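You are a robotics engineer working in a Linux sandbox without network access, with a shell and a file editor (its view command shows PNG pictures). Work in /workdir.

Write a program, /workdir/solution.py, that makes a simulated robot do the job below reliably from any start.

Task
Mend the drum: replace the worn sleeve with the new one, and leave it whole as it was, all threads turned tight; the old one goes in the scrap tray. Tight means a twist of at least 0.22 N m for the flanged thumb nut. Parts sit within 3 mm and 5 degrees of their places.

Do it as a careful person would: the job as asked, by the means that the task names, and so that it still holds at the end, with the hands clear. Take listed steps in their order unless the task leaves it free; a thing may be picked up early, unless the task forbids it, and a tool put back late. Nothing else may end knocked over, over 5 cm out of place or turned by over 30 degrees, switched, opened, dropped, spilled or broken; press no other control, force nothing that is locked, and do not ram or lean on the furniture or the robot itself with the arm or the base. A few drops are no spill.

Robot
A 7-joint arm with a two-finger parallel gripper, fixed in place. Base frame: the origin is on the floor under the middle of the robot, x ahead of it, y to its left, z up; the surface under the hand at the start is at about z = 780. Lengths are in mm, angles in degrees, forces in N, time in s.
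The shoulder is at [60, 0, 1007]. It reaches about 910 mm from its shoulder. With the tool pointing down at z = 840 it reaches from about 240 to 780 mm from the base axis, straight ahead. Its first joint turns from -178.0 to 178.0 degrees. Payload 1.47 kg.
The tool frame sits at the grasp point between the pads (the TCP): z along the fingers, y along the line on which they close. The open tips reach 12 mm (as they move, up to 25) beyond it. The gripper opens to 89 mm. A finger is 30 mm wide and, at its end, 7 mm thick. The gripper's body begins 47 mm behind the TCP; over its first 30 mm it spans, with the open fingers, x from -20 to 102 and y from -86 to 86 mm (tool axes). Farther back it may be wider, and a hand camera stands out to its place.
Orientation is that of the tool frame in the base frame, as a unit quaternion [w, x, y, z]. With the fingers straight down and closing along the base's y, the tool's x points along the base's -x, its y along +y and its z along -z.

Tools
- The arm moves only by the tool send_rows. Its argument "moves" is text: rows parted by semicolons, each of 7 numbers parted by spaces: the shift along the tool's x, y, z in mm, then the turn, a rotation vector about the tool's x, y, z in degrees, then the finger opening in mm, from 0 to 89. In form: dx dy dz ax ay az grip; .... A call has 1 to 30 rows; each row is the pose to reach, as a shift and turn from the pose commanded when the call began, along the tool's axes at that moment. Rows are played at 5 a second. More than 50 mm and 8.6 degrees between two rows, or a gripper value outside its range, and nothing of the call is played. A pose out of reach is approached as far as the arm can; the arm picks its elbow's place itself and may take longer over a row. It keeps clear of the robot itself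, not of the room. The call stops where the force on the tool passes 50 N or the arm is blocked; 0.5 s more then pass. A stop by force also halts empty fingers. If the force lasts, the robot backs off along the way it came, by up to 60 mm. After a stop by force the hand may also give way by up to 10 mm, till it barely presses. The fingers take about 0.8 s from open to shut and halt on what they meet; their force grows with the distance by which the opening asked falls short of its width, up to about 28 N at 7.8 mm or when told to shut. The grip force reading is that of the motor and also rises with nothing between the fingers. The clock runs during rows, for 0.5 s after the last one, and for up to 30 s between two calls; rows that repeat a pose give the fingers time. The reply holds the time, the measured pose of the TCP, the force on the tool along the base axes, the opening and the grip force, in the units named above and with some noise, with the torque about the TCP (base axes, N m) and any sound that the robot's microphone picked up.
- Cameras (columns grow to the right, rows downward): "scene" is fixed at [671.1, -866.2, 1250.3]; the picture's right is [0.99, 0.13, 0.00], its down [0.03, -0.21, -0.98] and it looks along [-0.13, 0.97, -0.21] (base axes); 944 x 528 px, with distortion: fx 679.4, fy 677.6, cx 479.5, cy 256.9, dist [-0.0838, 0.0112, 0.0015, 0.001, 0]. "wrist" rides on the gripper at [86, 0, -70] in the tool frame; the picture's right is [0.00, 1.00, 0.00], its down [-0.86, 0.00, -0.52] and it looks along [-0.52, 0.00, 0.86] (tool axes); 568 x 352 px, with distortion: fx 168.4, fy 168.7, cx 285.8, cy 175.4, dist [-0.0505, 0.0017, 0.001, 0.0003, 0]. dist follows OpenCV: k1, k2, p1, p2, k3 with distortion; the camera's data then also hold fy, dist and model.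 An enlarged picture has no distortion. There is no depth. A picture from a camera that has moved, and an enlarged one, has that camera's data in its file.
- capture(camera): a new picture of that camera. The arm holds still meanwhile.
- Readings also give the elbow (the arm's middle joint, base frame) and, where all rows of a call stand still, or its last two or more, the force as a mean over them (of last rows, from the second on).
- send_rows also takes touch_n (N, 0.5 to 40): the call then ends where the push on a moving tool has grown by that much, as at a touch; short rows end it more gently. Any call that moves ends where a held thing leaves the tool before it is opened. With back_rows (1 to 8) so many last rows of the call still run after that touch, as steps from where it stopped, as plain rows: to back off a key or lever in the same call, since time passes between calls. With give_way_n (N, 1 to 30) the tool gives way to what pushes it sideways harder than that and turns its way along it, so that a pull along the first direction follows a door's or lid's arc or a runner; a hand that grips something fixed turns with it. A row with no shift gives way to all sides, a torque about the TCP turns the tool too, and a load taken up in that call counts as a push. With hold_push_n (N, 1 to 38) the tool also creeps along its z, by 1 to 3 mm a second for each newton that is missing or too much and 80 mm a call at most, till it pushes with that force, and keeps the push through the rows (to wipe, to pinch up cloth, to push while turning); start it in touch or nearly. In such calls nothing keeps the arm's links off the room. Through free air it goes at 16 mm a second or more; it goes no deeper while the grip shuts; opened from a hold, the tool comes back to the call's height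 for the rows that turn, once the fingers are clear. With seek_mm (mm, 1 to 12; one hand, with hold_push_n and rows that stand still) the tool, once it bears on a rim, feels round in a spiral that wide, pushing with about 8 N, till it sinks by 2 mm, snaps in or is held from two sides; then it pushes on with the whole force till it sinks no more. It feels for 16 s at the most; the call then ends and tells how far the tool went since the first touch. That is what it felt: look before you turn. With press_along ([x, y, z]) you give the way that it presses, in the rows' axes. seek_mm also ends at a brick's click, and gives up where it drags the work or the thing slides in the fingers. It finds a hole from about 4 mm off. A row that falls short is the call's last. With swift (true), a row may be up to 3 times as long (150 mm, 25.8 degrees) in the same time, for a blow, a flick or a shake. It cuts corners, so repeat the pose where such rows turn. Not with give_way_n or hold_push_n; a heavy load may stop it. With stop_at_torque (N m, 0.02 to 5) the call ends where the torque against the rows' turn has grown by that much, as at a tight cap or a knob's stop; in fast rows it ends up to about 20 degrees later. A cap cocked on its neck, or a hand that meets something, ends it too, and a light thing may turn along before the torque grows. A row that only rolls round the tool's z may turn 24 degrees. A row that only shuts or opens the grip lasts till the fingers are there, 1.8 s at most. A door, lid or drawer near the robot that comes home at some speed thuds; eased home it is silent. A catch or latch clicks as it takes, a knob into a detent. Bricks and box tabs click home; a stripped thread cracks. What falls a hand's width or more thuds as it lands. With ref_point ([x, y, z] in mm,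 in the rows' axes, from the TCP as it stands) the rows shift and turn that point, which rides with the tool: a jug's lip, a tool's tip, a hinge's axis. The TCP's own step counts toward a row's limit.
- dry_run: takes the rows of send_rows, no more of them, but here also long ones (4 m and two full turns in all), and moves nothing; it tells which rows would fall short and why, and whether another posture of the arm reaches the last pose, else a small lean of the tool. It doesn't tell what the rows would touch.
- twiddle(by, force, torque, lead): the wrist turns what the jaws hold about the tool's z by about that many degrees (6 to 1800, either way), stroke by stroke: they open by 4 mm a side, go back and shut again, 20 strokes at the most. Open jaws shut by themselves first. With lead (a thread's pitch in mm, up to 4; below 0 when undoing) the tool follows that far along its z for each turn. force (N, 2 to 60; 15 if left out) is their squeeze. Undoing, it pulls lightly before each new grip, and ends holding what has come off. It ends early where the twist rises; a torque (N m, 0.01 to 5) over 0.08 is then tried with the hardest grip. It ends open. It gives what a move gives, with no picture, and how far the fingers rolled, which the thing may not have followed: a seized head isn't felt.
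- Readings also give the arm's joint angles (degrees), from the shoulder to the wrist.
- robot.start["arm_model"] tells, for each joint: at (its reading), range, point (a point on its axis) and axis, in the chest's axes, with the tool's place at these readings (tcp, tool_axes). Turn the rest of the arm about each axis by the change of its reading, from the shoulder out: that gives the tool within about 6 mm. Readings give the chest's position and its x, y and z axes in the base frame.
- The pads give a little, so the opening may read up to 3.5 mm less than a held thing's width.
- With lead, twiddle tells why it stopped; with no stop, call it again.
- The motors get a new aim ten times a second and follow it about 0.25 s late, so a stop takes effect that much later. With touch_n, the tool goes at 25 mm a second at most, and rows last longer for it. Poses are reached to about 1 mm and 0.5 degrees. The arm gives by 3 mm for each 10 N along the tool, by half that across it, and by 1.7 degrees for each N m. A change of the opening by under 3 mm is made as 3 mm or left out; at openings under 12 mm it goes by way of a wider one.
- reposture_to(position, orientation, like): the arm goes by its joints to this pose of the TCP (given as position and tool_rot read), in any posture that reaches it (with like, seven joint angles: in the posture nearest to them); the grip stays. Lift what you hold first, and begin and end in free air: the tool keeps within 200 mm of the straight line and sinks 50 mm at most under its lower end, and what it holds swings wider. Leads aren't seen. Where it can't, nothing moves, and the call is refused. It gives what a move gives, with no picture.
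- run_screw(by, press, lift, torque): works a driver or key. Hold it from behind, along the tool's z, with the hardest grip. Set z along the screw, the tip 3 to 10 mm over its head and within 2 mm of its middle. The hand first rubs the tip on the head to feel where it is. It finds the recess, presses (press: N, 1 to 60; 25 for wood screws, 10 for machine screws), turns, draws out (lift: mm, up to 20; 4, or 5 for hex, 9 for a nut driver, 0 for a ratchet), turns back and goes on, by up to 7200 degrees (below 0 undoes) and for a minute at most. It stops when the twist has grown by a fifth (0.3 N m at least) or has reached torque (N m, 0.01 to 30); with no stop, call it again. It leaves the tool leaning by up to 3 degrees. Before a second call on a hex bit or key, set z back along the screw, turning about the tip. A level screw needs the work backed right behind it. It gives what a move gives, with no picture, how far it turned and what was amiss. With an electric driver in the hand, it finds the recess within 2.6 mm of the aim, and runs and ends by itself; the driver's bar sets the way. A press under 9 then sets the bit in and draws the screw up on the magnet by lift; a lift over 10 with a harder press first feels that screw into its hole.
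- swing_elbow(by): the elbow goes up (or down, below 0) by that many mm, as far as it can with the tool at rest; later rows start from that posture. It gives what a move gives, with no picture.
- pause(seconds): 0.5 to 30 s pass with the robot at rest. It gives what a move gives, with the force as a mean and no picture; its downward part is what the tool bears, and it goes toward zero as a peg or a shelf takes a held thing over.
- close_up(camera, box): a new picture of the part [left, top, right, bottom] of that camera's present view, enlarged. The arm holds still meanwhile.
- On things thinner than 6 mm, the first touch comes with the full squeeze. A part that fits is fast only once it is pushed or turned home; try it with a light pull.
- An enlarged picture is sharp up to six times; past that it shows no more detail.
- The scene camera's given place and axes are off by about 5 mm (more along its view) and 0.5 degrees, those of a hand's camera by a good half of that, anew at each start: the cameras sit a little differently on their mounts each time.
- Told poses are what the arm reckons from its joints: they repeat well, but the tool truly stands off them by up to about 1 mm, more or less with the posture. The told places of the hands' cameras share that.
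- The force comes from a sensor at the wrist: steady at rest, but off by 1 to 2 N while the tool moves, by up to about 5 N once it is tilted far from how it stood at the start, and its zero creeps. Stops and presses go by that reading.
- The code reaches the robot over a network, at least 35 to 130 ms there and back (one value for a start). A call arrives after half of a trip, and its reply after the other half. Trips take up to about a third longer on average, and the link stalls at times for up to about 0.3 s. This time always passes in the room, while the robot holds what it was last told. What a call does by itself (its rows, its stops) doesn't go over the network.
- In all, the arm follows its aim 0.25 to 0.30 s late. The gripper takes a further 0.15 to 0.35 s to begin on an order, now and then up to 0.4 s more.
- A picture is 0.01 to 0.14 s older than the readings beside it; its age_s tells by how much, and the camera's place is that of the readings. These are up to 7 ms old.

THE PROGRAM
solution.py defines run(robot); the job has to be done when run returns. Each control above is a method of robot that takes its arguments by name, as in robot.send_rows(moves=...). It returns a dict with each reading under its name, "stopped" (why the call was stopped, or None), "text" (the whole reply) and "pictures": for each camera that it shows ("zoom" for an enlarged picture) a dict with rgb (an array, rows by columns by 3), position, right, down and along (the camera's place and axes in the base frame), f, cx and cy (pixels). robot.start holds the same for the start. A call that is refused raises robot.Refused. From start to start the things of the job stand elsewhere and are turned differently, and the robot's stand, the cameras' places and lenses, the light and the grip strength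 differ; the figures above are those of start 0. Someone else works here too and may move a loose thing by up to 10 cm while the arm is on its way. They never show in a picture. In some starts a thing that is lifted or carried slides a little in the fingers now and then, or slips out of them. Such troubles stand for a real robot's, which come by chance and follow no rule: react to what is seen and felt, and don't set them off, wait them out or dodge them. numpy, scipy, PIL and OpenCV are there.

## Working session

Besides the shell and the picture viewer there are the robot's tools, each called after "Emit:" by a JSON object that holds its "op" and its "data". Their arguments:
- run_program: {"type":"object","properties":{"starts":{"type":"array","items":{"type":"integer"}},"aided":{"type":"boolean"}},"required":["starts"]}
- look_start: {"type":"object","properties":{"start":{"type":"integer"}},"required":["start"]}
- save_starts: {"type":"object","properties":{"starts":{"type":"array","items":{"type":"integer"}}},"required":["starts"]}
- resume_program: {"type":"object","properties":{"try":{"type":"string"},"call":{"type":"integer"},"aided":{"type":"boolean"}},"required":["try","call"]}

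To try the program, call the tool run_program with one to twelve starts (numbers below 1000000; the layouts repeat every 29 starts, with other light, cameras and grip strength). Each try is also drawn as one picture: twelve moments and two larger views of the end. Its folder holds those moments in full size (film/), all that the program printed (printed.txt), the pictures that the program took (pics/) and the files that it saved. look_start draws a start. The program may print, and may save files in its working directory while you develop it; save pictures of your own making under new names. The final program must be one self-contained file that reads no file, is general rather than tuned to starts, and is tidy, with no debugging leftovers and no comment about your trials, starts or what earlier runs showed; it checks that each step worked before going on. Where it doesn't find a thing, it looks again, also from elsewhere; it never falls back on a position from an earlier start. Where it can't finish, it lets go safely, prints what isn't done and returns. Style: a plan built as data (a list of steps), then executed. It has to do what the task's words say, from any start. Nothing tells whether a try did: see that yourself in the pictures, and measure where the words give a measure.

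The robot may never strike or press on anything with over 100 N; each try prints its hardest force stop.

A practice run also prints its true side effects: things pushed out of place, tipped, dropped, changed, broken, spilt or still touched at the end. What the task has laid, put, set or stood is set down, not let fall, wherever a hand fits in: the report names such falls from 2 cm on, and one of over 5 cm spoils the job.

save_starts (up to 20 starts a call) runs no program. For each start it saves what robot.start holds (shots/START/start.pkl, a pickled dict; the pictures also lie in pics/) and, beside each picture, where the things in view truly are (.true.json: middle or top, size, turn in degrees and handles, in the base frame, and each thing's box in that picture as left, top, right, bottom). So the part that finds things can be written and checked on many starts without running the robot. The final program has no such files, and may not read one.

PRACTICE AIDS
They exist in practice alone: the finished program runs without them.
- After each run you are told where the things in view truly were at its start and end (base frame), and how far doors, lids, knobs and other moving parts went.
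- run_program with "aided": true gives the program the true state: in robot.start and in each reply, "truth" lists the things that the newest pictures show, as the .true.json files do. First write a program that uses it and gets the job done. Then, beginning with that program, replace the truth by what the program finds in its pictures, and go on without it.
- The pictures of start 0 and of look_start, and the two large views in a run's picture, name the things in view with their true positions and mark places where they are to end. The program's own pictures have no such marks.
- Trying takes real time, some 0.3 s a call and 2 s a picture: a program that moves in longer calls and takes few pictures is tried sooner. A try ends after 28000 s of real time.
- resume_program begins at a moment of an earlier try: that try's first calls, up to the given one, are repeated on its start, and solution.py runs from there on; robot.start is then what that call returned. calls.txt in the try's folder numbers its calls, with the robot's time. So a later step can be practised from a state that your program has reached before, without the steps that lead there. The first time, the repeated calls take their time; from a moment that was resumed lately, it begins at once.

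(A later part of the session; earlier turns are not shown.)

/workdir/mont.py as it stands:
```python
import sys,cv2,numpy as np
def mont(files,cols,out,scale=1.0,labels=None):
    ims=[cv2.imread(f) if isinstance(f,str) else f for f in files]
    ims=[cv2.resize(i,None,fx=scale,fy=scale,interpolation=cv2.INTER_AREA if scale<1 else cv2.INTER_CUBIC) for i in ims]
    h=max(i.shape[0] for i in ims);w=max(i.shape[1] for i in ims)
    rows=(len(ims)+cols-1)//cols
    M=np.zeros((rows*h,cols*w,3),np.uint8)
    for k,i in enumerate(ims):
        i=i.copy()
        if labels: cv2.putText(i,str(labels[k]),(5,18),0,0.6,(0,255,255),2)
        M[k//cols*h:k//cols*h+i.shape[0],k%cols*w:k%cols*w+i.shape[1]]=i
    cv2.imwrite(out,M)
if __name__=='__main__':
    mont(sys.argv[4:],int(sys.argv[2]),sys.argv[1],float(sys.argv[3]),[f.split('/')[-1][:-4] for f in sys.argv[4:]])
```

View /workdir/v/m1.jpg

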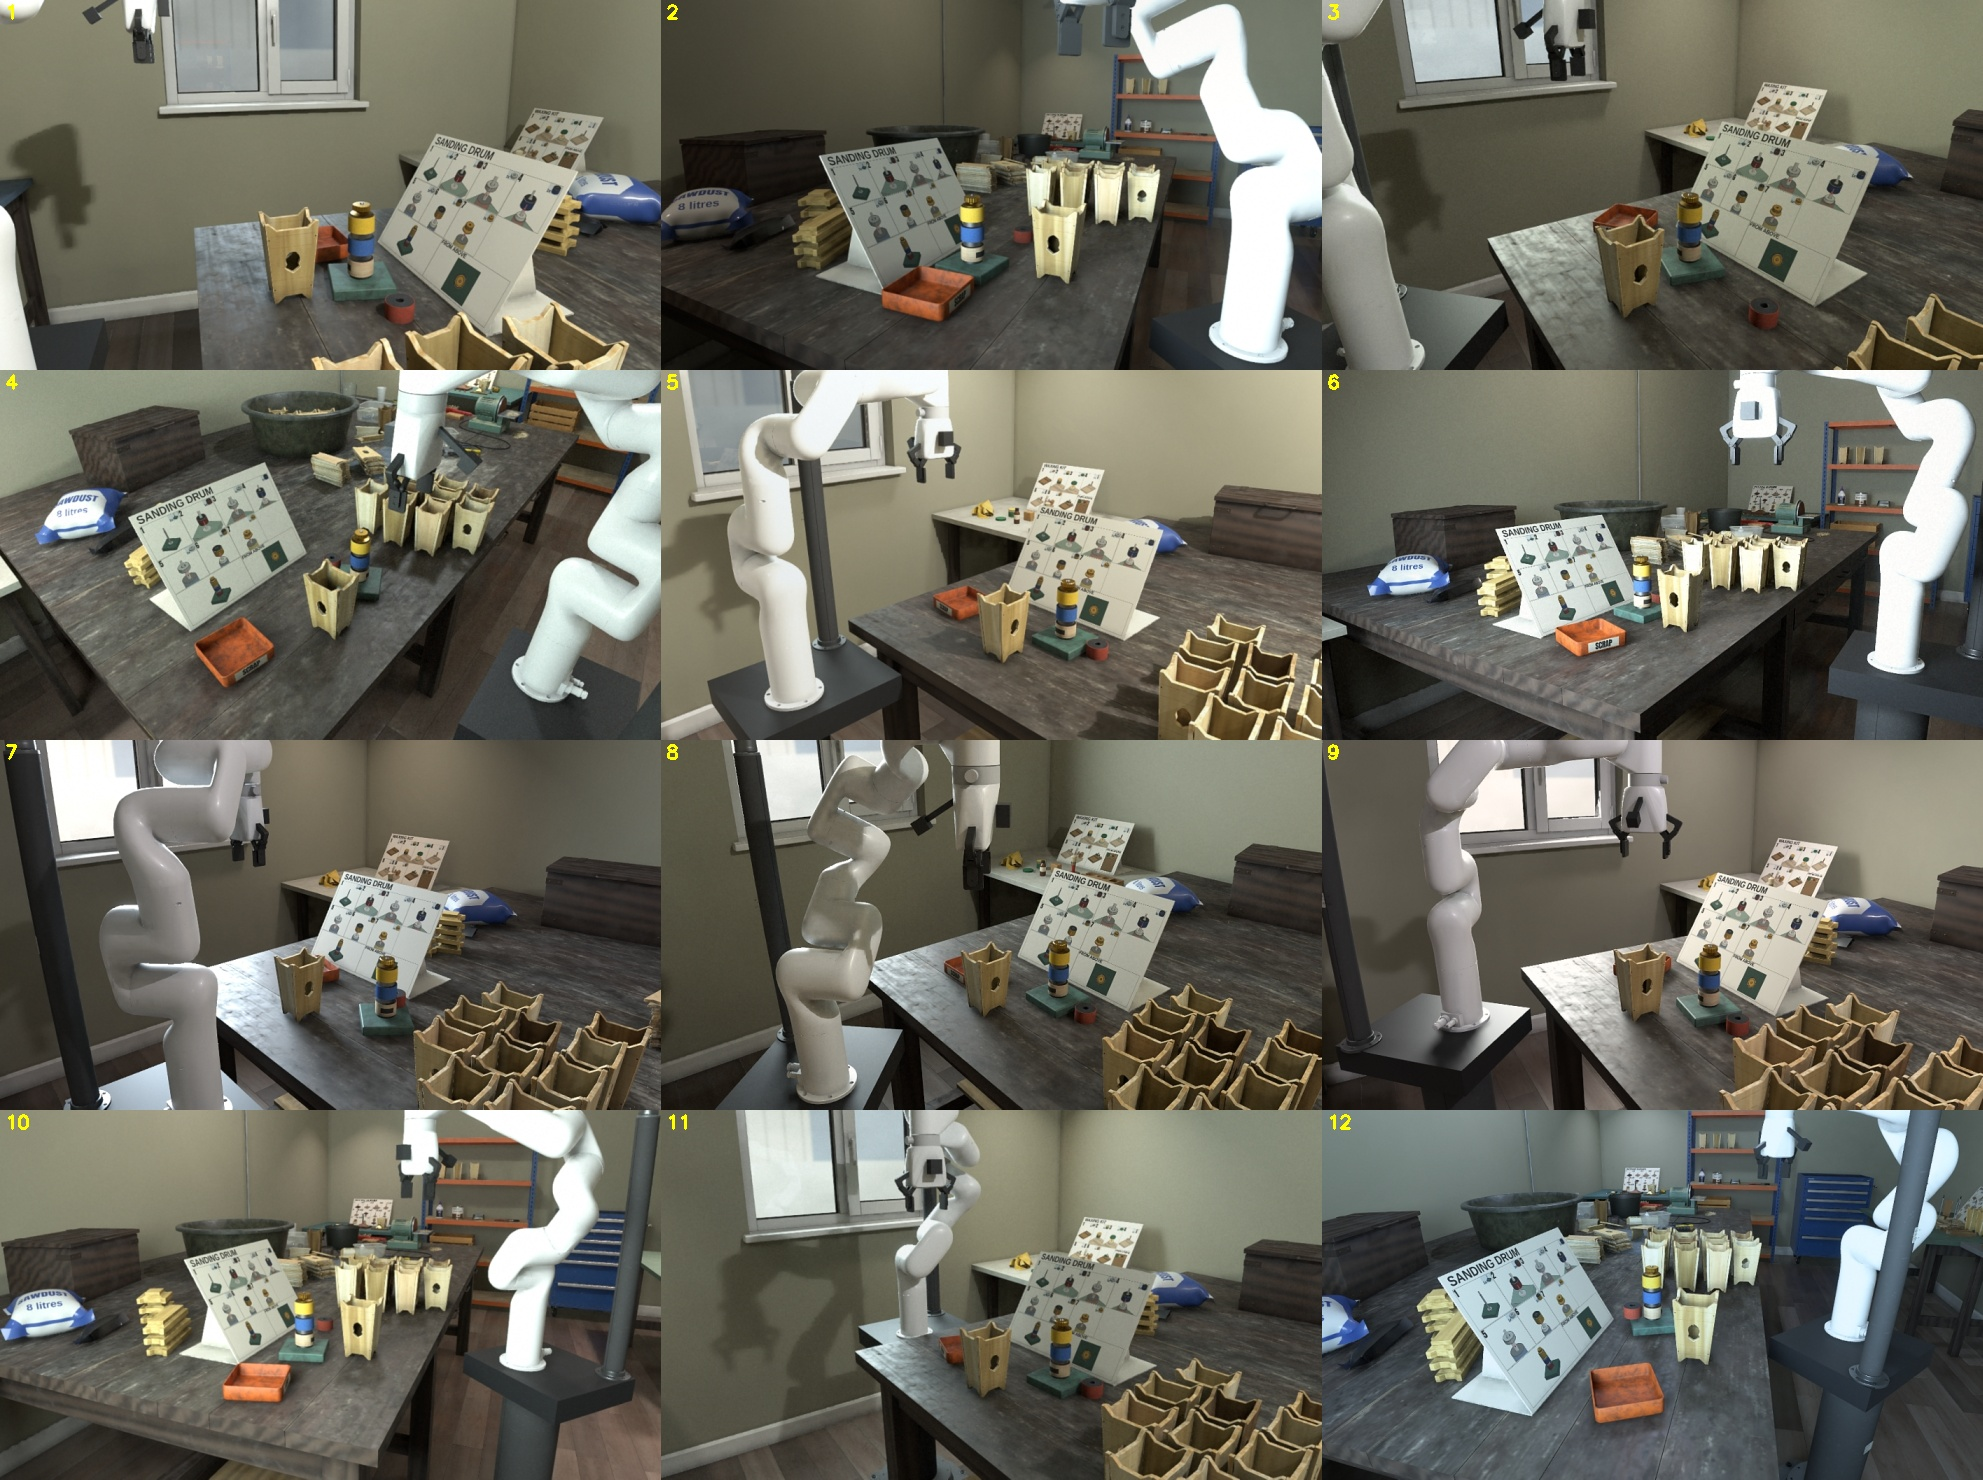

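```bash
cd /workdir && cat > base.py <<'E'
import numpy as np, cv2, pickle
from scipy.spatial.transform import Rotation as Rot

def quat_to_mat(q):
    return Rot.from_quat([q[1], q[2], q[3], q[0]]).as_matrix()

def down(yaw, tilt=0.0):
    """Tool down; the camera looks along heading yaw (tool x points opposite)."""
    return Rot.from_euler('z', yaw, degrees=True).as_matrix() @ Rot.from_euler('y', -tilt, degrees=True).as_matrix() @ np.diag([-1.0, 1.0, -1.0])

class Arm:
    def __init__(s, robot):
        s.r = robot
        s.last = robot.start
        s.p = np.array(robot.start['position'], float)
        s.R = quat_to_mat(robot.start['tool_rot'])
        s.g = 89.0
    def sync(s):
        s.p = np.array(s.last['position'], float); s.R = quat_to_mat(s.last['tool_rot'])
    def rows(s, path, step=40.0, turn=8.0):
        out = []
        p0, R0 = s.p, s.R
        for p1, R1, g in path:
            rv = Rot.from_matrix(R0.T @ R1).as_rotvec()
            n = int(max(1, np.ceil(np.linalg.norm(p1 - p0) / step), np.ceil(np.degrees(np.linalg.norm(rv)) / turn)))
            for k in range(1, n + 1):
                out.append((p0 + (p1 - p0) * k / n, R0 @ Rot.from_rotvec(rv * k / n).as_matrix(), g))
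            p0, R0 = p1, R1
        return out
    def play(s, poses, **kw):
        while poses:
            chunk, poses = poses[:20], poses[20:]
            txt = '; '.join(' '.join('%.3f' % v for v in [*(s.R.T @ (p - s.p)), *np.degrees(Rot.from_matrix(s.R.T @ R).as_rotvec()), g]) for p, R, g in chunk)
            s.last = s.r.send_rows(moves=txt, **kw)
            s.p, s.R, s.g = chunk[-1]
            if s.last['stopped']:
                s.sync()
                break
        return s.last
    def go(s, p=None, R=None, g=None, step=40.0, hold=0, **kw):
        p = s.p if p is None else np.array(p, float)
        R = s.R if R is None else R
        g = s.g if g is None else g
        r = s.play(s.rows([(p, R, g)], step) + [(p, R, g)] * hold, **kw)
        return r
    def show(s, tag, full=False):
        r = s.last
        print(tag, 't', r['clock'], 'cmd', np.round(s.p, 1), 'pos', r['position'], 'F', r['ft_force'], 'T', r['wrist_torque'], 'w', r['gripper_width'], r['finger_force'], 'stop', r['stopped'], 'j', r.get('joint angles'), list(r.get('pictures', {})))
        if full: print(r['text'])
E
cat > t1.py <<'E'
def run(robot):
    a = Arm(robot)
    tr = robot.start['truth']
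    print(tr)
    print(list(robot.start))
    th = tr if isinstance(tr, list) else tr['things']
    for box in ([490,270,590,400],[530,205,750,400],[540,230,650,300],[640,235,745,305],[540,285,660,350],[570,375,625,430]):
        r = robot.close_up(camera='scene', box=box)
    print(r['text'], {k:(v.shape if k=='rgb' else v) for k,v in r['pictures']['zoom'].items()})
    c = np.array([596,297,950.])
    yaw = 45
    a.go([*c[:2], 1100], down(yaw)); a.show('a', True)
    r = robot.capture(camera='wrist'); print(r['text'])
    r = robot.close_up(camera='wrist', box=[236,100,336,200])
    print(r['text'], {k:(v.shape if k=='rgb' else v) for k,v in r['pictures']['zoom'].items()})
    a.go([*c[:2], 990], down(yaw)); a.show('b')
    r = robot.capture(camera='wrist')
    r = robot.close_up(camera='wrist', box=[216,110,356,250])
    r = robot.capture(camera='scene')
    r = robot.close_up(camera='scene', box=[420,130,620,330])
    a.go([*(c[:2]+[-60,-60]), 1000], down(yaw)); a.show('b')
    r = robot.capture(camera='wrist')
    r = robot.close_up(camera='wrist', box=[216,140,356,280])
    print(r['truth'])
E
cat base.py t1.py > solution.py
```

```text
(no output)
```

Emit:
{"op": "run_program", "data": {"starts": [0], "aided": true}}

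```text
start 0: the program ran to its end; ended at 7 s after 17 calls; force stops 0; side effects: none; picture: runs/003_start0/film.png
truly, at the start (base frame, mm): arbor block middle [596.0, 297.0, 867.0], turned -47.0 degrees; new sleeve middle [718.0, 167.0, 796.0], turned -43.0 degrees; spacer ring middle [596.0, 297.0, 848.0], turned -47.0 degrees; blue sleeve middle [596.0, 297.0, 870.0], turned -47.0 degrees; spacer ring middle [596.0, 297.0, 892.0], turned -47.0 degrees; yellow sleeve middle [596.0, 297.0, 914.0], turned -47.0 degrees; flanged thumb nut middle [596.0, 297.0, 940.0], turned -47.0 degrees; worn sleeve middle [596.0, 297.0, 826.0], turned -47.0 degrees; scrap top [452.0, 398.0, 784.0], turned -63.0 degrees
truly, at the end (base frame, mm): arbor block middle [596.0, 297.0, 867.0], turned -47.0 degrees; new sleeve middle [718.0, 167.0, 796.0], turned -43.0 degrees; spacer ring middle [596.0, 297.0, 848.0], turned -47.0 degrees; blue sleeve middle [596.0, 297.0, 870.0], turned -47.0 degrees; spacer ring middle [596.0, 297.0, 892.0], turned -47.0 degrees; yellow sleeve middle [596.0, 297.0, 914.0], turned -47.0 degrees; flanged thumb nut middle [596.0, 297.0, 940.0], turned -47.0 degrees; worn sleeve middle [596.0, 297.0, 826.0], turned -47.0 degrees; scrap top [452.0, 398.0, 784.0], turned -63.0 degrees; wooden holder middle [509.0, 141.0, 859.0], turned -45.0 degrees; scrap tray middle [452.0, 398.0, 797.0], turned -63.0 degrees; leaflet middle [768.0, 391.0, 913.0], turned -43.0 degrees
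 -175.1]
elbow: [301.9, 58.0, 1171.1]
joints allow a turn about the tool's z of: [360.0, 0.0]
chest position: [-0.1, -0.0, 1007.0]
chest axes: [[1.0, -0.0002, 0.0], [0.0002, 1.0, 0.0], [0.0, 0.0, 1.0]]
taken
3.47 times; it has an f, cx and cy of its own {'position': array([ 534.6,  234.7, 1169. ]), 'right': array([-0.7072,  0.707 ,  0.001 ]), 'down': array([0.6043, 0.6037, 0.5201]), 'along': array([ 0.3671,  0.3684, -0.8542]), 'f': 583.9, 'cx': 283.3, 'cy': 265.2, 'age_s': 0.041, 'rgb': (351, 568, 3)}
b t 5.4 cmd [596. 297. 990.] pos [596.0, 297.7, 989.8] F [-0.1, 0.0, 0.2] T [0.0, -0.02, 0.0] w 88.8 0.0 stop None j [-14.3, 65.3, 95.0, 70.2, -67.9, 102.4, -165.5] []
b t 7.0 cmd [ 536.  237. 1000.] pos [535.5, 237.2, 999.9] F [0.4, 0.0, 0.0] T [0.0, 0.05, -0.01] w 88.8 0.1 stop None j [-33.8, 65.1, 104.7, 93.2, -63.7, 101.7, -159.5] []
[{'name': 'arbor block', 'centre': [596.0, 297.0, 867.0], 'size': [120.0, 120.0, 174.0], 'yaw': -47.0, 'tilt': 0, 'foot_top_z': [780.0, 953.0]}, {'name': 'new sleeve', 'centre': [718.0, 167.0, 796.0], 'size': [50.0, 48.0, 32.0], 'yaw': -43.0, 'tilt': 0, 'foot_top_z': [780.0, 812.0]}, {'name': 'spacer ring', 'centre': [596.0, 297.0, 848.0], 'size': [40.0, 38.0, 12.0], 'yaw': -47.0, 'tilt': 0, 'foot_top_z': [842.0, 854.0]}, {'name': 'blue sleeve', 'centre': [596.0, 297.0, 870.0], 'size': [50.0, 48.0, 32.0], 'yaw': -47.0, 'tilt': 0, 'foot_top_z': [854.0, 886.0]}, {'name': 'spacer ring', 'centre': [596.0, 297.0, 892.0], 'size': [40.0, 38.0, 12.0], 'yaw': -47.0, 'tilt': 0, 'foot_top_z': [886.0, 898.0]}, {'name': 'yellow sleeve', 'centre': [596.0, 297.0, 914.0], 'size': [50.0, 48.0, 32.0], 'yaw': -47.0, 'tilt': 0, 'foot_top_z': [898.0, 930.0]}, {'name': 'flanged thumb nut', 'centre': [596.0, 297.0, 940.0], 'size': [42.0, 40.0, 20.0], 'yaw': -47.0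, 'tilt': 0, 'foot_top_z': [930.0, 950.0]}, {'name': 'worn sleeve', 'centre': [596.0, 297.0, 826.0], 'size': [50.0, 48.0, 32.0], 'yaw': -47.0, 'tilt': 0, 'foot_top_z': [810.0, 842.0]}, {'name': 'scrap', 'top': [452.0, 398.0, 784.0], 'size': [124.0, 124.0], 'yaw': -63.0}, {'name': 'wooden holder', 'centre': [509.0, 141.0, 859.0], 'size': [81.0, 96.0, 158.0], 'yaw': -45.0, 'tilt': 0, 'foot_top_z': [780.0, 938.0]}, {'name': 'scrap tray', 'centre': [452.0, 398.0, 797.0], 'size': [130.0, 130.0, 35.0], 'yaw': -63.0, 'tilt': 0, 'foot_top_z': [780.0, 815.0]}, {'name': 'leaflet', 'centre': [768.0, 391.0, 913.0], 'size': [420.0, 193.0, 265.0], 'yaw': -43.0, 'tilt': 0, 'foot_top_z': [780.0, 1045.0]}]
```

```bash
cd /workdir && ls -R runs/003_start0; cut -c1-400 runs/003_start0/printed.txt; cat runs/003_start0/calls.txt | cut -c1-200; python3 mont.py v/a.jpg 2 1.0 $(ls runs/003_start0/pics/*zoom*.png | head -6)
```

```text
runs/003_start0:
calls.txt
film
film.png
pics
printed.txt
solution.py

runs/003_start0/film:
00_0s.png
01_0s.png
02_5s.png
03_5s.png
04_5s.png
05_5s.png
06_6s.png
07_6s.png
08_6s.png
09_6s.png
10_7s.png
11_7s.png

runs/003_start0/pics:
000_scene.json
000_scene.png
000_wrist.json
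000_wrist.png
001_zoom.json
001_zoom.png
002_zoom.json
002_zoom.png
003_zoom.json
003_zoom.png
004_zoom.json
004_zoom.png
005_zoom.json
005_zoom.png
006_zoom.json
006_zoom.png
008_wrist.json
008_wrist.png
009_zoom.json
009_zoom.png
012_wrist.json
012_wrist.png
013_zoom.json
013_zoom.png
014_scene.json
014_scene.png
015_zoom.json
015_zoom.png
017_wrist.json
017_wrist.png
018_zoom.json
018_zoom.png
[{'name': 'arbor block', 'centre': [596.0, 297.0, 867.0], 'size': [120.0, 120.0, 174.0], 'yaw': -47.0, 'tilt': 0, 'foot_top_z': [780.0, 953.0]}, {'name': 'new sleeve', 'centre': [718.0, 167.0, 796.0], 'size': [50.0, 48.0, 32.0], 'yaw': -43.0, 'tilt': 0, 'foot_top_z': [780.0, 812.0]}, {'name': 'spacer ring', 'centre': [596.0, 297.0, 848.0], 'size': [40.0, 38.0, 12.0], 'yaw': -47.0, 'tilt': 0, 'foot
['stopped', 'text', 'clock', 'position', 'tool_rot', 'ft_force', 'wrist_torque', 'gripper_width', 'finger_force', 'joint angles', 'elbow', 'chest position', 'chest axes', 'truth', 'pictures', 'arm_model']
9.32 times; it has an f, cx and cy of its own {'position': array([ 671.1, -866.2, 1250.3]), 'right': array([0.991 , 0.1342, 0.    ]), 'down': array([ 0.0282, -0.2083, -0.9776]), 'along': array([-0.1312,  0.9688, -0.2102]), 'f': 6334.1, 'cx': -634.6, 'cy': -1107.0, 'age_s': 0.064, 'rgb': (523, 944, 3)}
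a t 3.9 cmd [ 596.  297. 1100.] pos [597.2, 295.5, 1100.0] F [0.0, -0.4, -0.3] T [0.06, 0.01, 0.0] w 88.8 0.1 stop None j [1.3, 56.4, 92.4, 42.4, -67.3, 115.5, -175.1] []
clock: 3.9
position: [597.2, 295.5, 1100.0]
tool_rot: [0.002, -0.38, 0.925, 0.001]
ft_force: [0.0, -0.4, -0.3]
wrist_torque: [0.06, 0.01, 0.0]
gripper_width: 88.8
finger_force: 0.1
joint angles: [1.3, 56.4, 92.4, 42.4, -67.3, 115.5, -175.1]
elbow: [301.9, 58.0, 1171.1]
joints allow a turn about the tool's z of: [360.0, 0.0]
chest position: [-0.1, -0.0, 1007.0]
chest axes: [[1.0, -0.0002, 0.0], [0.0002, 1.0, 0.0], [0.0, 0.0, 1.0]]
taken
3.47 times; it has an f, cx and cy of its own {'position': array([ 534.6,  234.7, 1169. ]), 'right': array([-0.7072,  0.707 ,  0.001 ]), 'down': array([0.6043, 0.6037, 0.5201]), 'along': array([ 0.3671,  0.3684, -0.8542]), 'f': 583.9, 'cx': 283.3, 'cy': 265.2, 'age_s': 0.041, 'rgb': (351, 568, 3)}
b t 5.4 cmd [596. 297. 990.] pos [596.0, 297.7, 989.8] F [-0.1, 0.0, 0.2] T [0.0, -0.02, 0.0] w 88.8 0.0 stop None j [-14.3, 65.3, 95.0, 70.2, -67.9, 102.4, -165.5] []
b t 7.0 cmd [ 536.  237. 1000.] pos [535.5, 237.2, 999.9] F [0.4, 0.0, 0.0] T [0.0, 0.05, -0.01] w 88.8 0.1 stop None j [-33.8, 65.1, 104.7, 93.2, -63.7, 101.7, -159.5] []
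[{'name': 'arbor block', 'centre': [596.0, 297.0, 867.0], 'size': [120.0, 120.0, 174.0], 'yaw': -47.0, 'tilt': 0, 'foot_top_z': [780.0, 953.0]}, {'name': 'new sleeve', 'centre': [718.0, 167.0, 796.0], 'size': [50.0, 48.0, 32.0], 'yaw': -43.0, 'tilt': 0, 'foot_top_z': [780.0, 812.0]}, {'name': 'spacer ring', 'centre': [596.0, 297.0, 848.0], 'size': [40.0, 38.0, 12.0], 'yaw': -47.0, 'tilt': 0, 'foot
1 0.1 s close_up
2 0.1 s close_up
3 0.2 s close_up
4 0.3 s close_up
5 0.4 s close_up
6 0.5 s close_up
7 3.9 s send_rows
8 4.0 s capture
9 4.0 s close_up
10 5.4 s send_rows
11 5.4 s capture
12 5.5 s close_up
13 5.6 s capture
14 5.7 s close_up
15 7.0 s send_rows
16 7.1 s capture
17 7.1 s close_up
```

View /workdir/v/a.jpg

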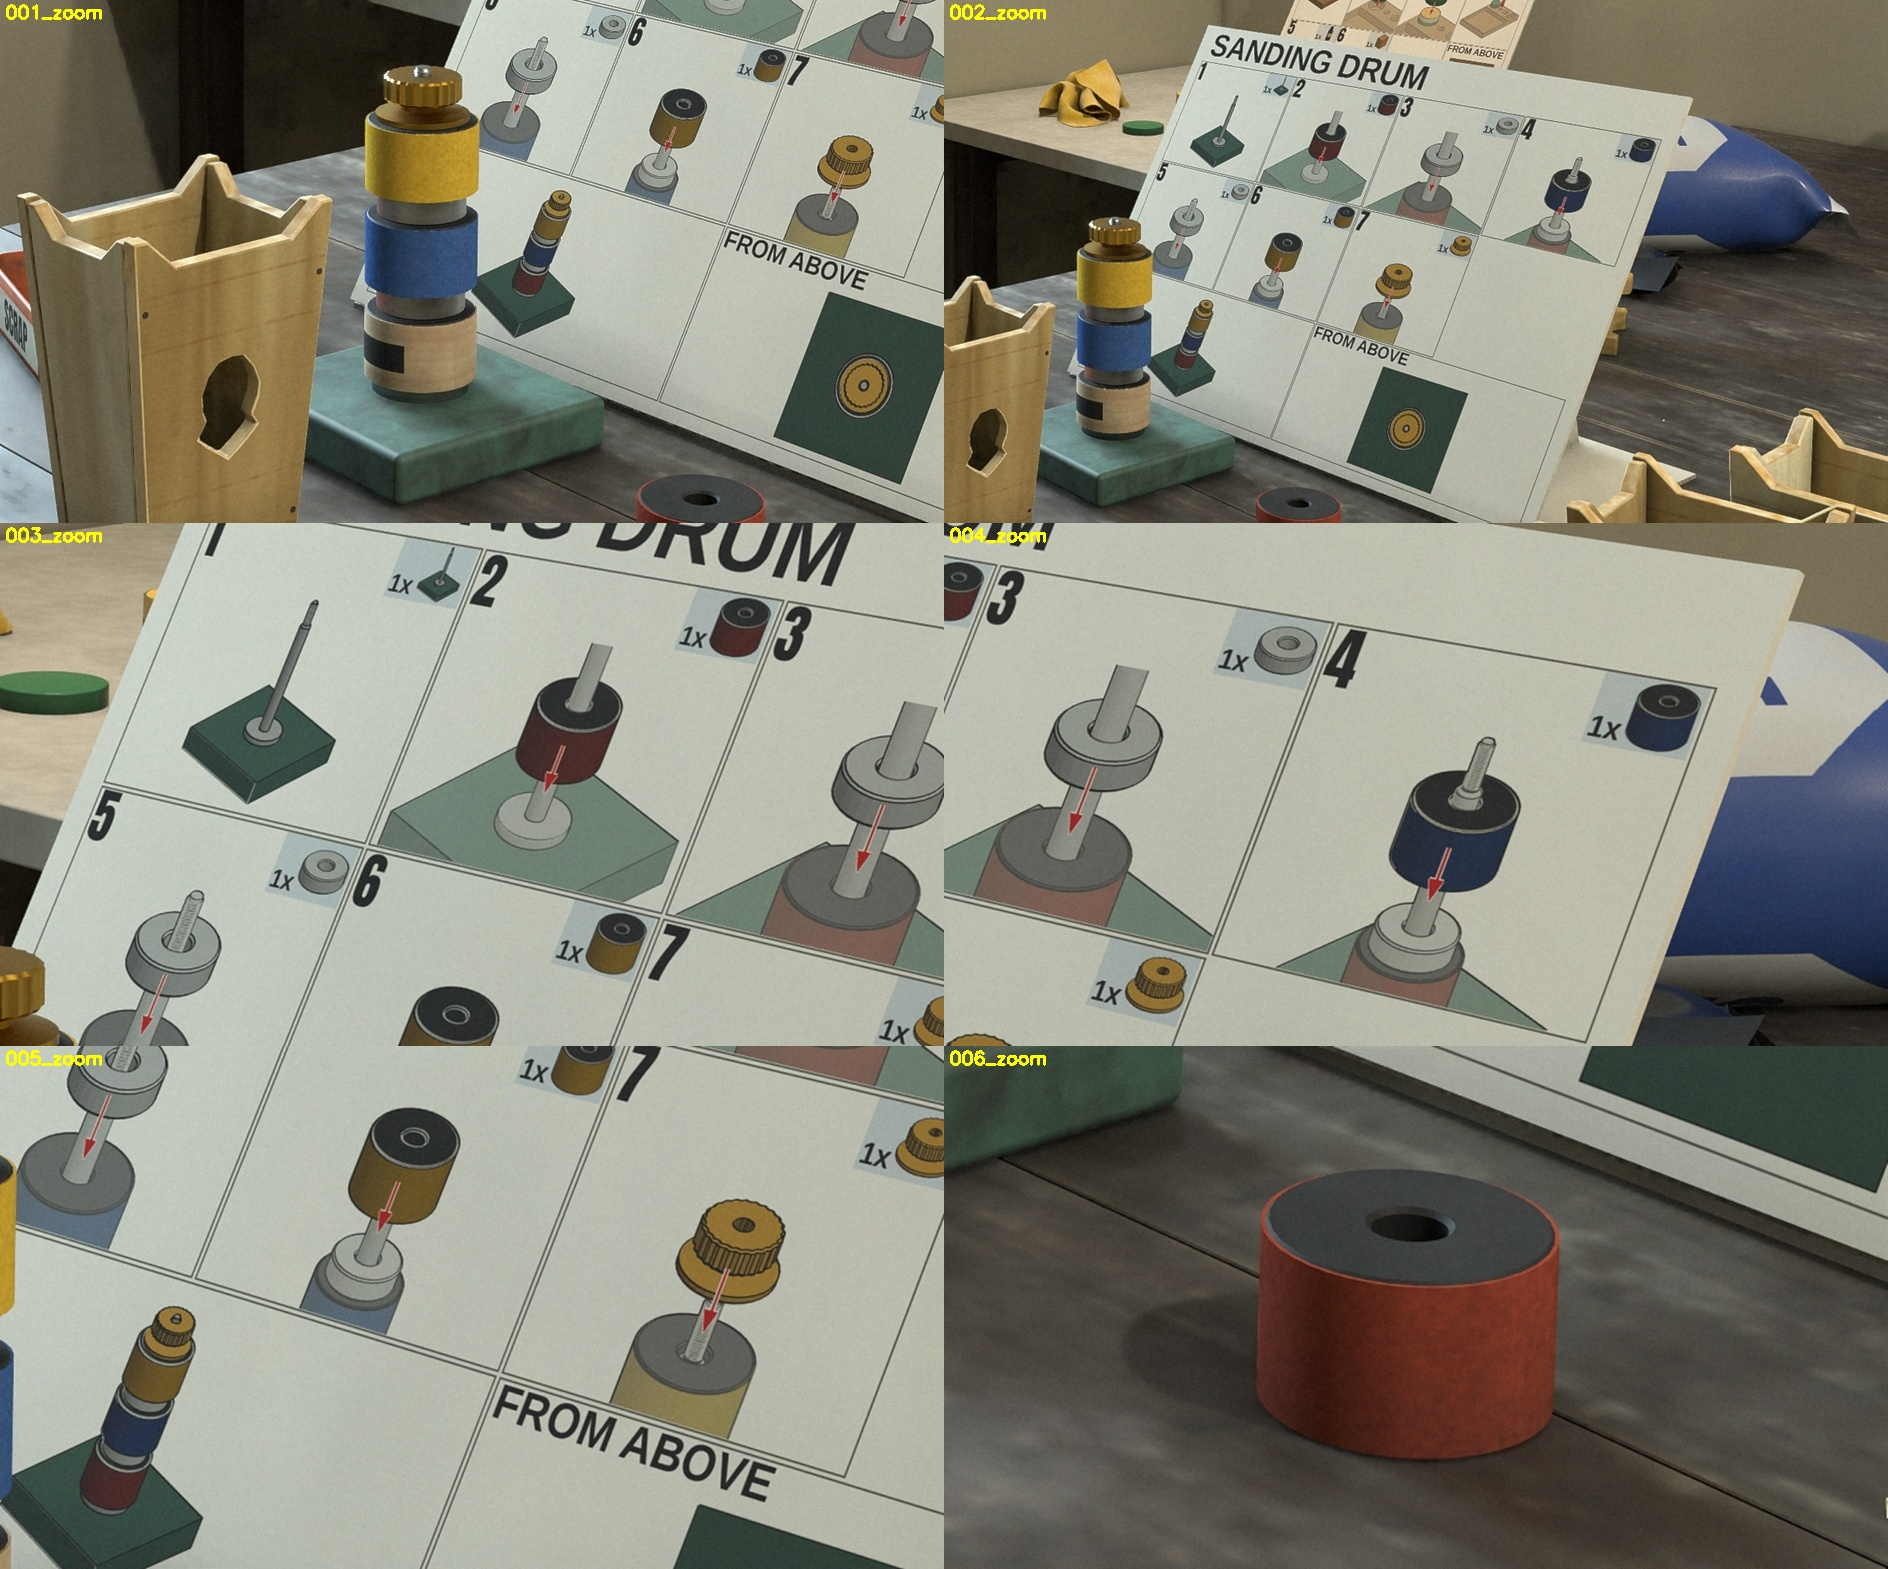

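```bash
cd /workdir/runs/003_start0/pics && python3 ../../../mont.py ../../../v/a.jpg 3 1.15 008_wrist.png 012_wrist.png 017_wrist.png 009_zoom.png 013_zoom.png 018_zoom.png;  python3 ../../../mont.py ../../../v/b.jpg 2 1.0 014_scene.png 015_zoom.png
```

```text
(no output)
```

View /workdir/v/a.jpg

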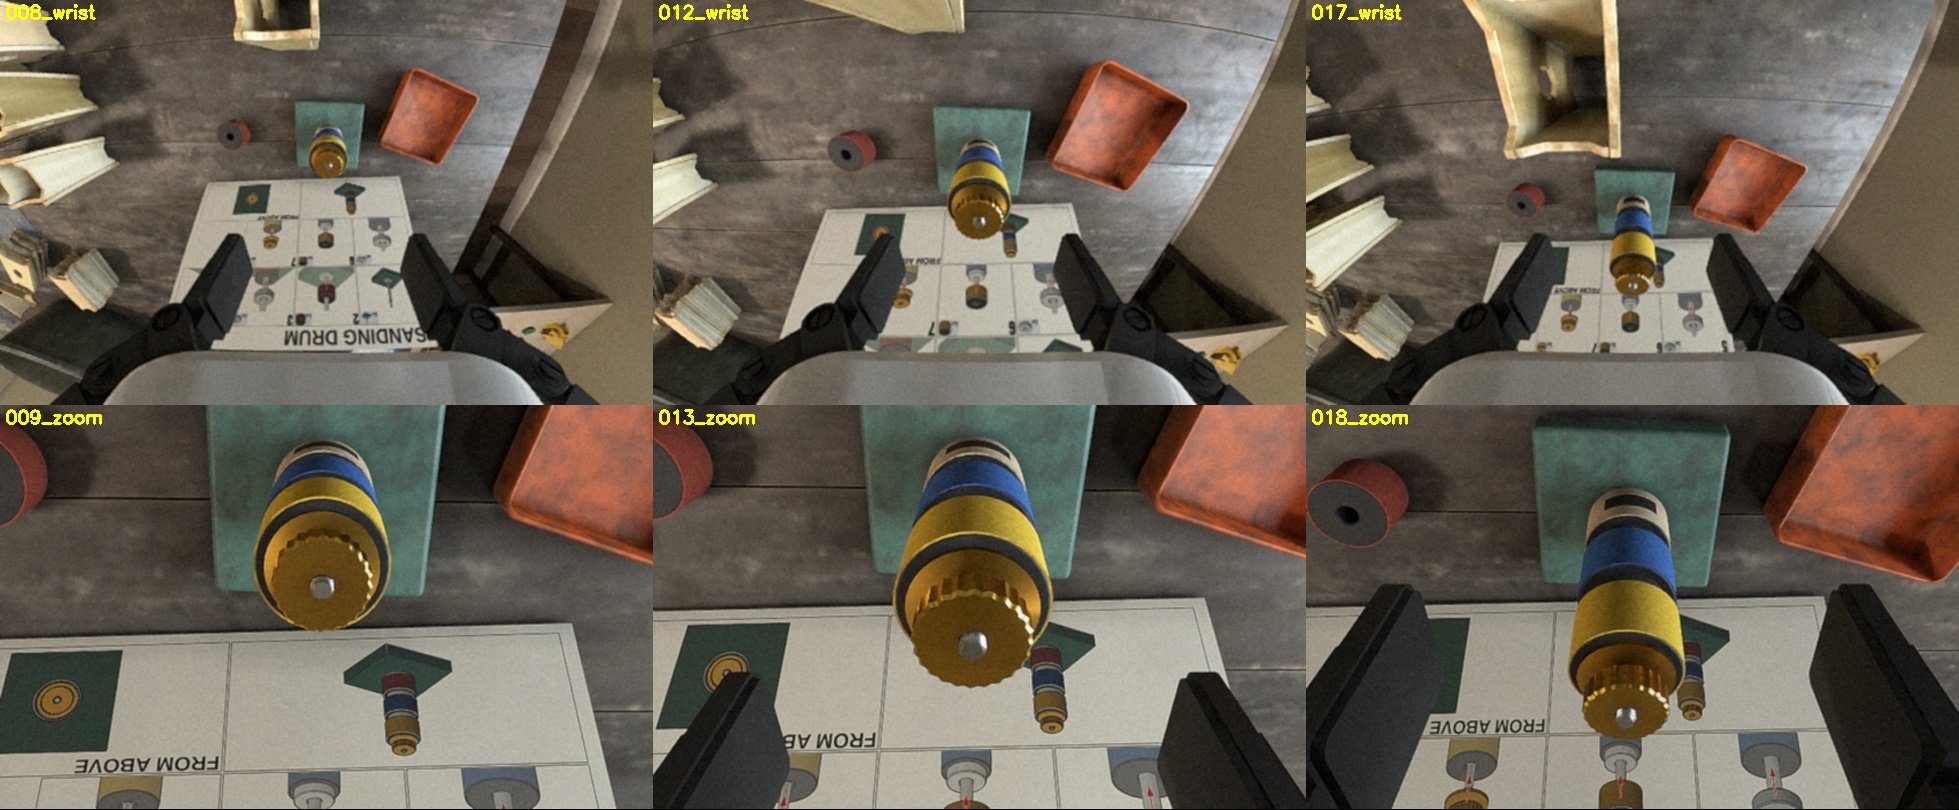

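View /workdir/v/b.jpg

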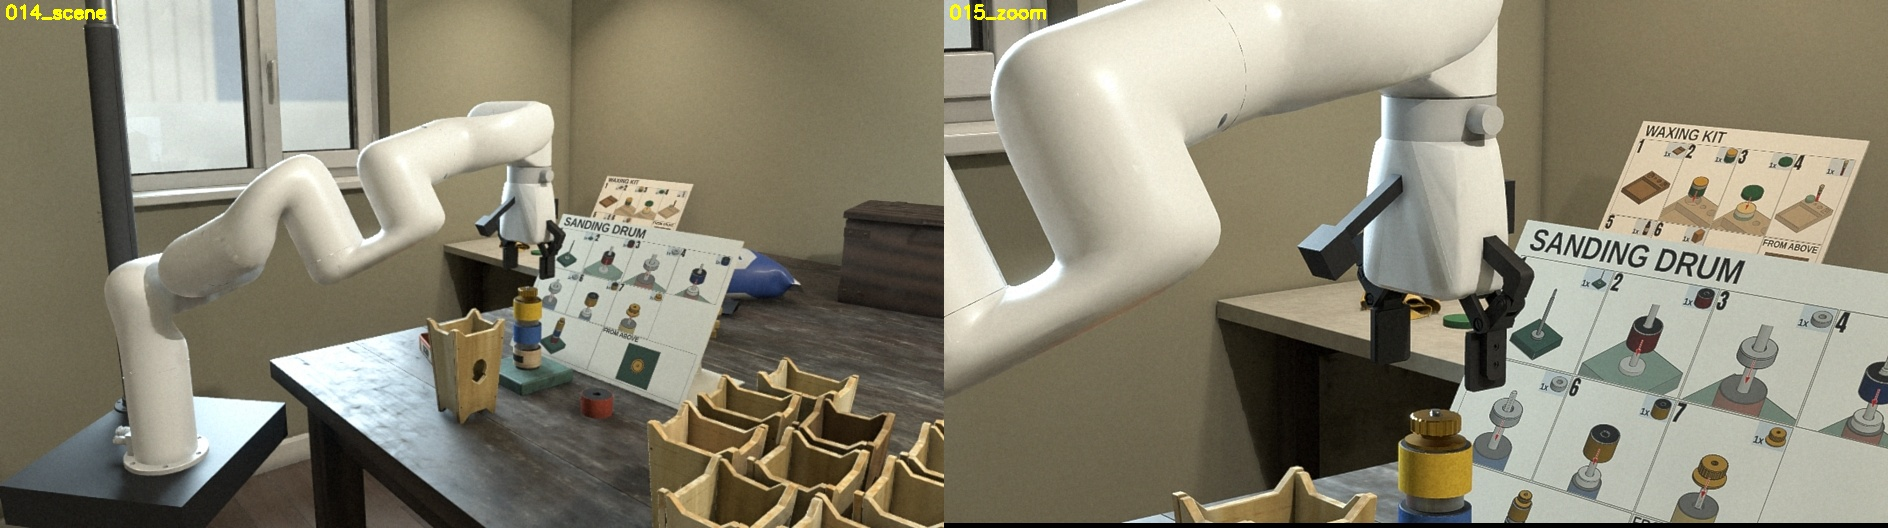

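```bash
cd /workdir && cat >> base.py <<'E'

def project(pic, P):
    d = np.asarray(P, float) - pic['position']
    z = d @ pic['along']
    x, y = d @ pic['right'] / z, d @ pic['down'] / z
    if 'dist' in pic:
        k1, k2, p1, p2, k3 = pic['dist']
        r2 = x * x + y * y
        k = 1 + k1 * r2 + k2 * r2 ** 2 + k3 * r2 ** 3
        x, y = x * k + 2 * p1 * x * y + p2 * (r2 + 2 * x * x), y * k + p1 * (r2 + 2 * y * y) + 2 * p2 * x * y
    return np.stack([pic['cx'] + pic['f'] * x, pic['cy'] + pic.get('fy', pic['f']) * y], -1)

def zoom_scene(robot, P, half):
    pic = SCENE[0]
    u, v = project(pic, P)
    h = half * pic['f'] / ((np.array(P) - pic['position']) @ pic['along'])
    return robot.close_up(camera='scene', box=[int(max(0, u - h)), int(max(0, v - h)), int(min(943, u + h)), int(min(527, v + h))])
SCENE = []
E
cat > t2.py <<'E'
def run(robot):
    a = Arm(robot)
    SCENE.append(robot.start['pictures']['scene'])
    cam = SCENE[0]['position']
    p = np.array([520, -150, 1090.])
    head = np.degrees(np.arctan2(*(p - cam)[1::-1]))
    out = []
    def q(R):
        x = Rot.from_matrix(R).as_quat(); return [x[3], x[0], x[1], x[2]]
    a.last = robot.reposture_to(position=list(p), orientation=q(down(head + 90)), like=[-15, 0, 0, 90, 0, 90, 0]); a.sync(); a.show('rep', True)
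    for yaw in (head + 90, head + 180, head + 135, head + 45, head):
        for g in (89, 50, 0) if yaw in (head+90, head+180) else (60,):
            a.go(p, down(yaw), g, hold=6); a.show('x')
            for dz, half in ((30, 65), (110, 160)):
                r = zoom_scene(robot, p + [0, 0, dz], half)
                out.append((a.last['position'], a.last['tool_rot'], a.last['gripper_width'], r['pictures']['zoom'], a.last['joint angles']))
    r = robot.capture(camera='scene')
    out.append((a.last['position'], a.last['tool_rot'], a.last['gripper_width'], r['pictures']['scene'], a.last['joint angles']))
    print(list(r), r['text'])
    pickle.dump(out, open('hand.pkl', 'wb'))
    r = robot.dry_run(moves='0 0 -100 0 0 0 60; 0 900 0 0 0 0 60'); print(r)
E
cat base.py t2.py > solution.py
```

```text
(no output)
```

Emit:
{"op": "run_program", "data": {"starts": [0], "aided": true}}

```text
start 0: the program ran to its end; ended at 32 s after 30 calls; force stops 0; side effects: none; picture: runs/004_start0/film.png
truly, at the start (base frame, mm): arbor block middle [596.0, 297.0, 867.0], turned -47.0 degrees; new sleeve middle [718.0, 167.0, 796.0], turned -43.0 degrees; spacer ring middle [596.0, 297.0, 848.0], turned -47.0 degrees; blue sleeve middle [596.0, 297.0, 870.0], turned -47.0 degrees; spacer ring middle [596.0, 297.0, 892.0], turned -47.0 degrees; yellow sleeve middle [596.0, 297.0, 914.0], turned -47.0 degrees; flanged thumb nut middle [596.0, 297.0, 940.0], turned -47.0 degrees; worn sleeve middle [596.0, 297.0, 826.0], turned -47.0 degrees; scrap top [452.0, 398.0, 784.0], turned -63.0 degrees
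truly, at the end (base frame, mm): arbor block middle [596.0, 297.0, 867.0], turned -47.0 degrees; new sleeve middle [718.0, 167.0, 796.0], turned -43.0 degrees; spacer ring middle [596.0, 297.0, 848.0], turned -47.0 degrees; blue sleeve middle [596.0, 297.0, 870.0], turned -47.0 degrees; spacer ring middle [596.0, 297.0, 892.0], turned -47.0 degrees; yellow sleeve middle [596.0, 297.0, 914.0], turned -47.0 degrees; flanged thumb nut middle [596.0, 297.0, 940.0], turned -47.0 degrees; worn sleeve middle [596.0, 297.0, 826.0], turned -47.0 degrees; wooden holder middle [509.0, 141.0, 859.0], turned -45.0 degrees; wooden holder middle [817.0, -196.0, 859.0], turned 52.0 degrees; wooden holder middle [812.0, -322.0, 859.0], turned -41.0 degrees; wooden holder middle [880.0, -110.0, 859.0], turned 57.0 degrees
.1, -0.5, 83.7, -119.5] []
x t 24.4 cmd [ 520. -150. 1090.] pos [520.1, -148.9, 1089.9] F [0.3, 0.1, -0.1] T [0.0, 0.03, -0.01] w 60.5 0.1 stop None j [-20.4, 1.6, 2.6, 94.9, -0.3, 84.0, -74.7] []
x t 28.8 cmd [ 520. -150. 1090.] pos [520.3, -149.4, 1089.8] F [-0.2, -0.2, 0.0] T [0.03, -0.04, 0.0] w 60.5 0.1 stop None j [-18.7, 1.7, 0.9, 94.7, -0.4, 84.1, 15.2] []
x t 31.9 cmd [ 520. -150. 1090.] pos [520.0, -149.5, 1089.3] F [0.3, -0.2, -0.3] T [0.03, 0.03, 0.0] w 60.5 0.1 stop None j [-18.0, 1.4, 0.0, 95.2, 0.0, 83.6, 60.3] []
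['stopped', 'text', 'taken', 'truth', 'pictures'] taken
{'stopped': None, 'text': 'every row is in reach', 'every row is in reach': '', 'truth': [{'name': 'arbor block', 'centre': [596.0, 297.0, 867.0], 'size': [120.0, 120.0, 174.0], 'yaw': -47.0, 'tilt': 0, 'foot_top_z': [780.0, 953.0]}, {'name': 'new sleeve', 'centre': [718.0, 167.0, 796.0], 'size': [50.0, 48.0, 32.0], 'yaw': -43.0, 'tilt': 0, 'foot_top_z': [780.0, 812.0]}, {'name': 'spacer ring', 'centre': [596.0, 297.0, 848.0], 'size': [40.0, 38.0, 12.0], 'yaw': -47.0, 'tilt': 0, 'foot_top_z': [842.0, 854.0]}, {'name': 'blue sleeve', 'centre': [596.0, 297.0, 870.0], 'size': [50.0, 48.0, 32.0], 'yaw': -47.0, 'tilt': 0, 'foot_top_z': [854.0, 886.0]}, {'name': 'spacer ring', 'centre': [596.0, 297.0, 892.0], 'size': [40.0, 38.0, 12.0], 'yaw': -47.0, 'tilt': 0, 'foot_top_z': [886.0, 898.0]}, {'name': 'yellow sleeve', 'centre': [596.0, 297.0, 914.0], 'size': [50.0, 48.0, 32.0], 'yaw': -47.0, 'tilt': 0, 'foot_top_z': [898.0, 930.0]}, {'name': 'flanged thumb nut', 'centre': [596.0, 297.0, 940.0], 'size': [42.0, 40.0, 20.0], 'yaw': -47.0, 'tilt': 0, 'foot_top_z': [930.0, 950.0]}, {'name': 'worn sleeve', 'centre': [596.0, 297.0, 826.0], 'size': [50.0, 48.0, 32.0], 'yaw': -47.0, 'tilt': 0, 'foot_top_z': [810.0, 842.0]}, {'name': 'scrap', 'top': [452.0, 398.0, 784.0], 'size': [124.0, 124.0], 'yaw': -63.0}, {'name': 'wooden holder', 'centre': [509.0, 141.0, 859.0], 'size': [81.0, 96.0, 158.0], 'yaw': -45.0, 'tilt': 0, 'foot_top_z': [780.0, 938.0]}, {'name': 'wooden holder', 'centre': [817.0, -196.0, 859.0], 'size': [81.0, 96.0, 158.0], 'yaw': 52.0, 'tilt': 0, 'foot_top_z': [780.0, 938.0]}, {'name': 'wooden holder', 'centre': [812.0, -322.0, 859.0], 'size': [81.0, 96.0, 158.0], 'yaw': -41.0, 'tilt': 0, 'foot_top_z': [780.0, 938.0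]}, {'name': 'wooden holder', 'centre': [880.0, -110.0, 859.0], 'size': [81.0, 96.0, 158.0], 'yaw': 57.0, 'tilt': 0, 'foot_top_z': [780.0, 938.0]}], 'pictures': {}}
```

```bash
cd /workdir && ls runs/004_start0; head -30 runs/004_start0/printed.txt | cut -c1-250; cat > hv.py <<'E'
from base import *
from mont import mont
D=pickle.load(open('runs/004_start0/hand.pkl','rb'))
def rect(d,axis,rng,zr,sc,off=0):
    p,q,w,pic,j=d; R=quat_to_mat(q)
    a=np.arange(rng[0],rng[1],1/sc); z=np.arange(zr[0],zr[1],1/sc)
    A,Z=np.meshgrid(a,z)
    P=np.array(p)+A[...,None]*R[:,axis]+Z[...,None]*R[:,2]+off*R[:,1-axis]
    uv=project(pic,P).astype(np.float32)
    im=cv2.remap(pic['rgb'][...,::-1].copy(),uv[...,0],uv[...,1],cv2.INTER_LINEAR)
    im=(255*(im/255.)**0.6).astype(np.uint8)
    st=10 if sc>3 else 20
    for t in range(-300,300,st):
        if rng[0]<=t<rng[1]:
            x=int((t-rng[0])*sc); im[::4,x]=(0,0,255) if t else (0,255,0); cv2.putText(im,str(t),(x,12),0,0.35,(0,0,255))
        if zr[0]<=t<zr[1]:
            y=int((t-zr[0])*sc); im[y,::4]=(0,0,255) if t else (0,255,0); cv2.putText(im,str(t),(0,y),0,0.35,(0,0,255))
    return im
mont([rect(D[i],0,(-60,110),(-90,35),3.8) for i in (0,2,4)]+[rect(D[i],1,(-85,85),(-90,35),3.8) for i in (6,8,10)],3,'v/a.jpg')
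mont([rect(D[1],0,(-150,150),(-270,40),2.8),rect(D[9],1,(-150,150),(-270,40),2.8)],2,'v/b.jpg')
mont([D[i][3]['rgb'][...,::-1].copy() for i in (13,15,17,14)],2,'v/c.jpg')
E
python3 hv.py
```

```text
calls.txt
film
film.png
hand.pkl
pics
printed.txt
solution.py
rep t 3.0 cmd [ 519.8 -150.5 1090.2] pos [519.8, -150.5, 1090.2] F [0.0, -0.1, 0.1] T [0.02, -0.01, 0.01] w 88.8 0.1 stop None j [-21.5, 1.1, 3.3, 95.6, 0.1, 83.2, -30.3] []
clock: 3.0
position: [519.8, -150.5, 1090.2]
tool_rot: [-0.001, 0.994, 0.105, 0.003]
ft_force: [0.0, -0.1, 0.1]
wrist_torque: [0.02, -0.01, 0.01]
gripper_width: 88.8
finger_force: 0.1
joint angles: [-21.5, 1.1, 3.3, 95.6, 0.1, 83.2, -30.3]
elbow: [114.9, -18.0, 1299.1]
chest position: [-0.1, 0.1, 1007.0]
chest axes: [[1.0, -0.0001, 0.0], [0.0001, 1.0, 0.0], [0.0, 0.0, 1.0]]
x t 5.0 cmd [ 520. -150. 1090.] pos [520.0, -150.2, 1090.2] F [-0.1, 0.0, -0.1] T [0.0, -0.02, 0.0] w 88.8 0.1 stop None j [-21.4, 1.5, 3.4, 95.0, -0.1, 83.8, -29.6] []
x t 7.8 cmd [ 520. -150. 1090.] pos [519.7, -149.2, 1089.9] F [0.0, -0.1, -0.1] T [0.01, -0.01, 0.0] w 50.0 0.1 stop None j [-21.3, 1.4, 3.4, 95.1, -0.1, 83.8, -29.5] []
x t 10.7 cmd [ 520. -150. 1090.] pos [519.7, -149.2, 1089.9] F [0.0, -0.2, 0.1] T [0.03, 0.0, 0.0] w 0.0 22.5 stop None j [-21.3, 1.4, 3.4, 95.1, -0.1, 83.8, -29.5] []
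x t 15.1 cmd [ 520. -150. 1090.] pos [520.5, -149.4, 1090.0] F [0.1, -0.1, -0.1] T [0.02, -0.01, -0.01] w 88.8 0.0 stop None j [-21.2, 1.4, 3.5, 95.1, -0.5, 83.7, -119.5] []
x t 17.8 cmd [ 520. -150. 1090.] pos [520.4, -149.4, 1090.0] F [-0.1, -0.2, -0.2] T [0.03, -0.03, -0.01] w 50.0 0.0 stop None j [-21.2, 1.4, 3.5, 95.1, -0.5, 83.7, -119.5] []
x t 21.2 cmd [ 520. -150. 1090.] pos [520.4, -149.4, 1090.0] F [0.1, -0.2, 0.0] T [0.04, 0.0, -0.01] w 0.0 20.6 stop None j [-21.2, 1.4, 3.5, 95.1, -0.5, 83.7, -119.5] []
x t 24.4 cmd [ 520. -150. 1090.] pos [520.1, -148.9, 1089.9] F [0.3, 0.1, -0.1] T [0.0, 0.03, -0.01] w 60.5 0.1 stop None j [-20.4, 1.6, 2.6, 94.9, -0.3, 84.0, -74.7] []
x t 28.8 cmd [ 520. -150. 1090.] pos [520.3, -149.4, 1089.8] F [-0.2, -0.2, 0.0] T [0.03, -0.04, 0.0] w 60.5 0.1 stop None j [-18.7, 1.7, 0.9, 94.7, -0.4, 84.1, 15.2] []
x t 31.9 cmd [ 520. -150. 1090.] pos [520.0, -149.5, 1089.3] F [0.3, -0.2, -0.3] T [0.03, 0.03, 0.0] w 60.5 0.1 stop None j [-18.0, 1.4, 0.0, 95.2, 0.0, 83.6, 60.3] []
['stopped', 'text', 'taken', 'truth', 'pictures'] taken
{'stopped': None, 'text': 'every row is in reach', 'every row is in reach': '', 'truth': [{'name': 'arbor block', 'centre': [596.0, 297.0, 867.0], 'size': [120.0, 120.0, 174.0], 'yaw': -47.0, 'tilt': 0, 'foot_top_z': [780.0, 953.0]}, {'name': 'new sl
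```

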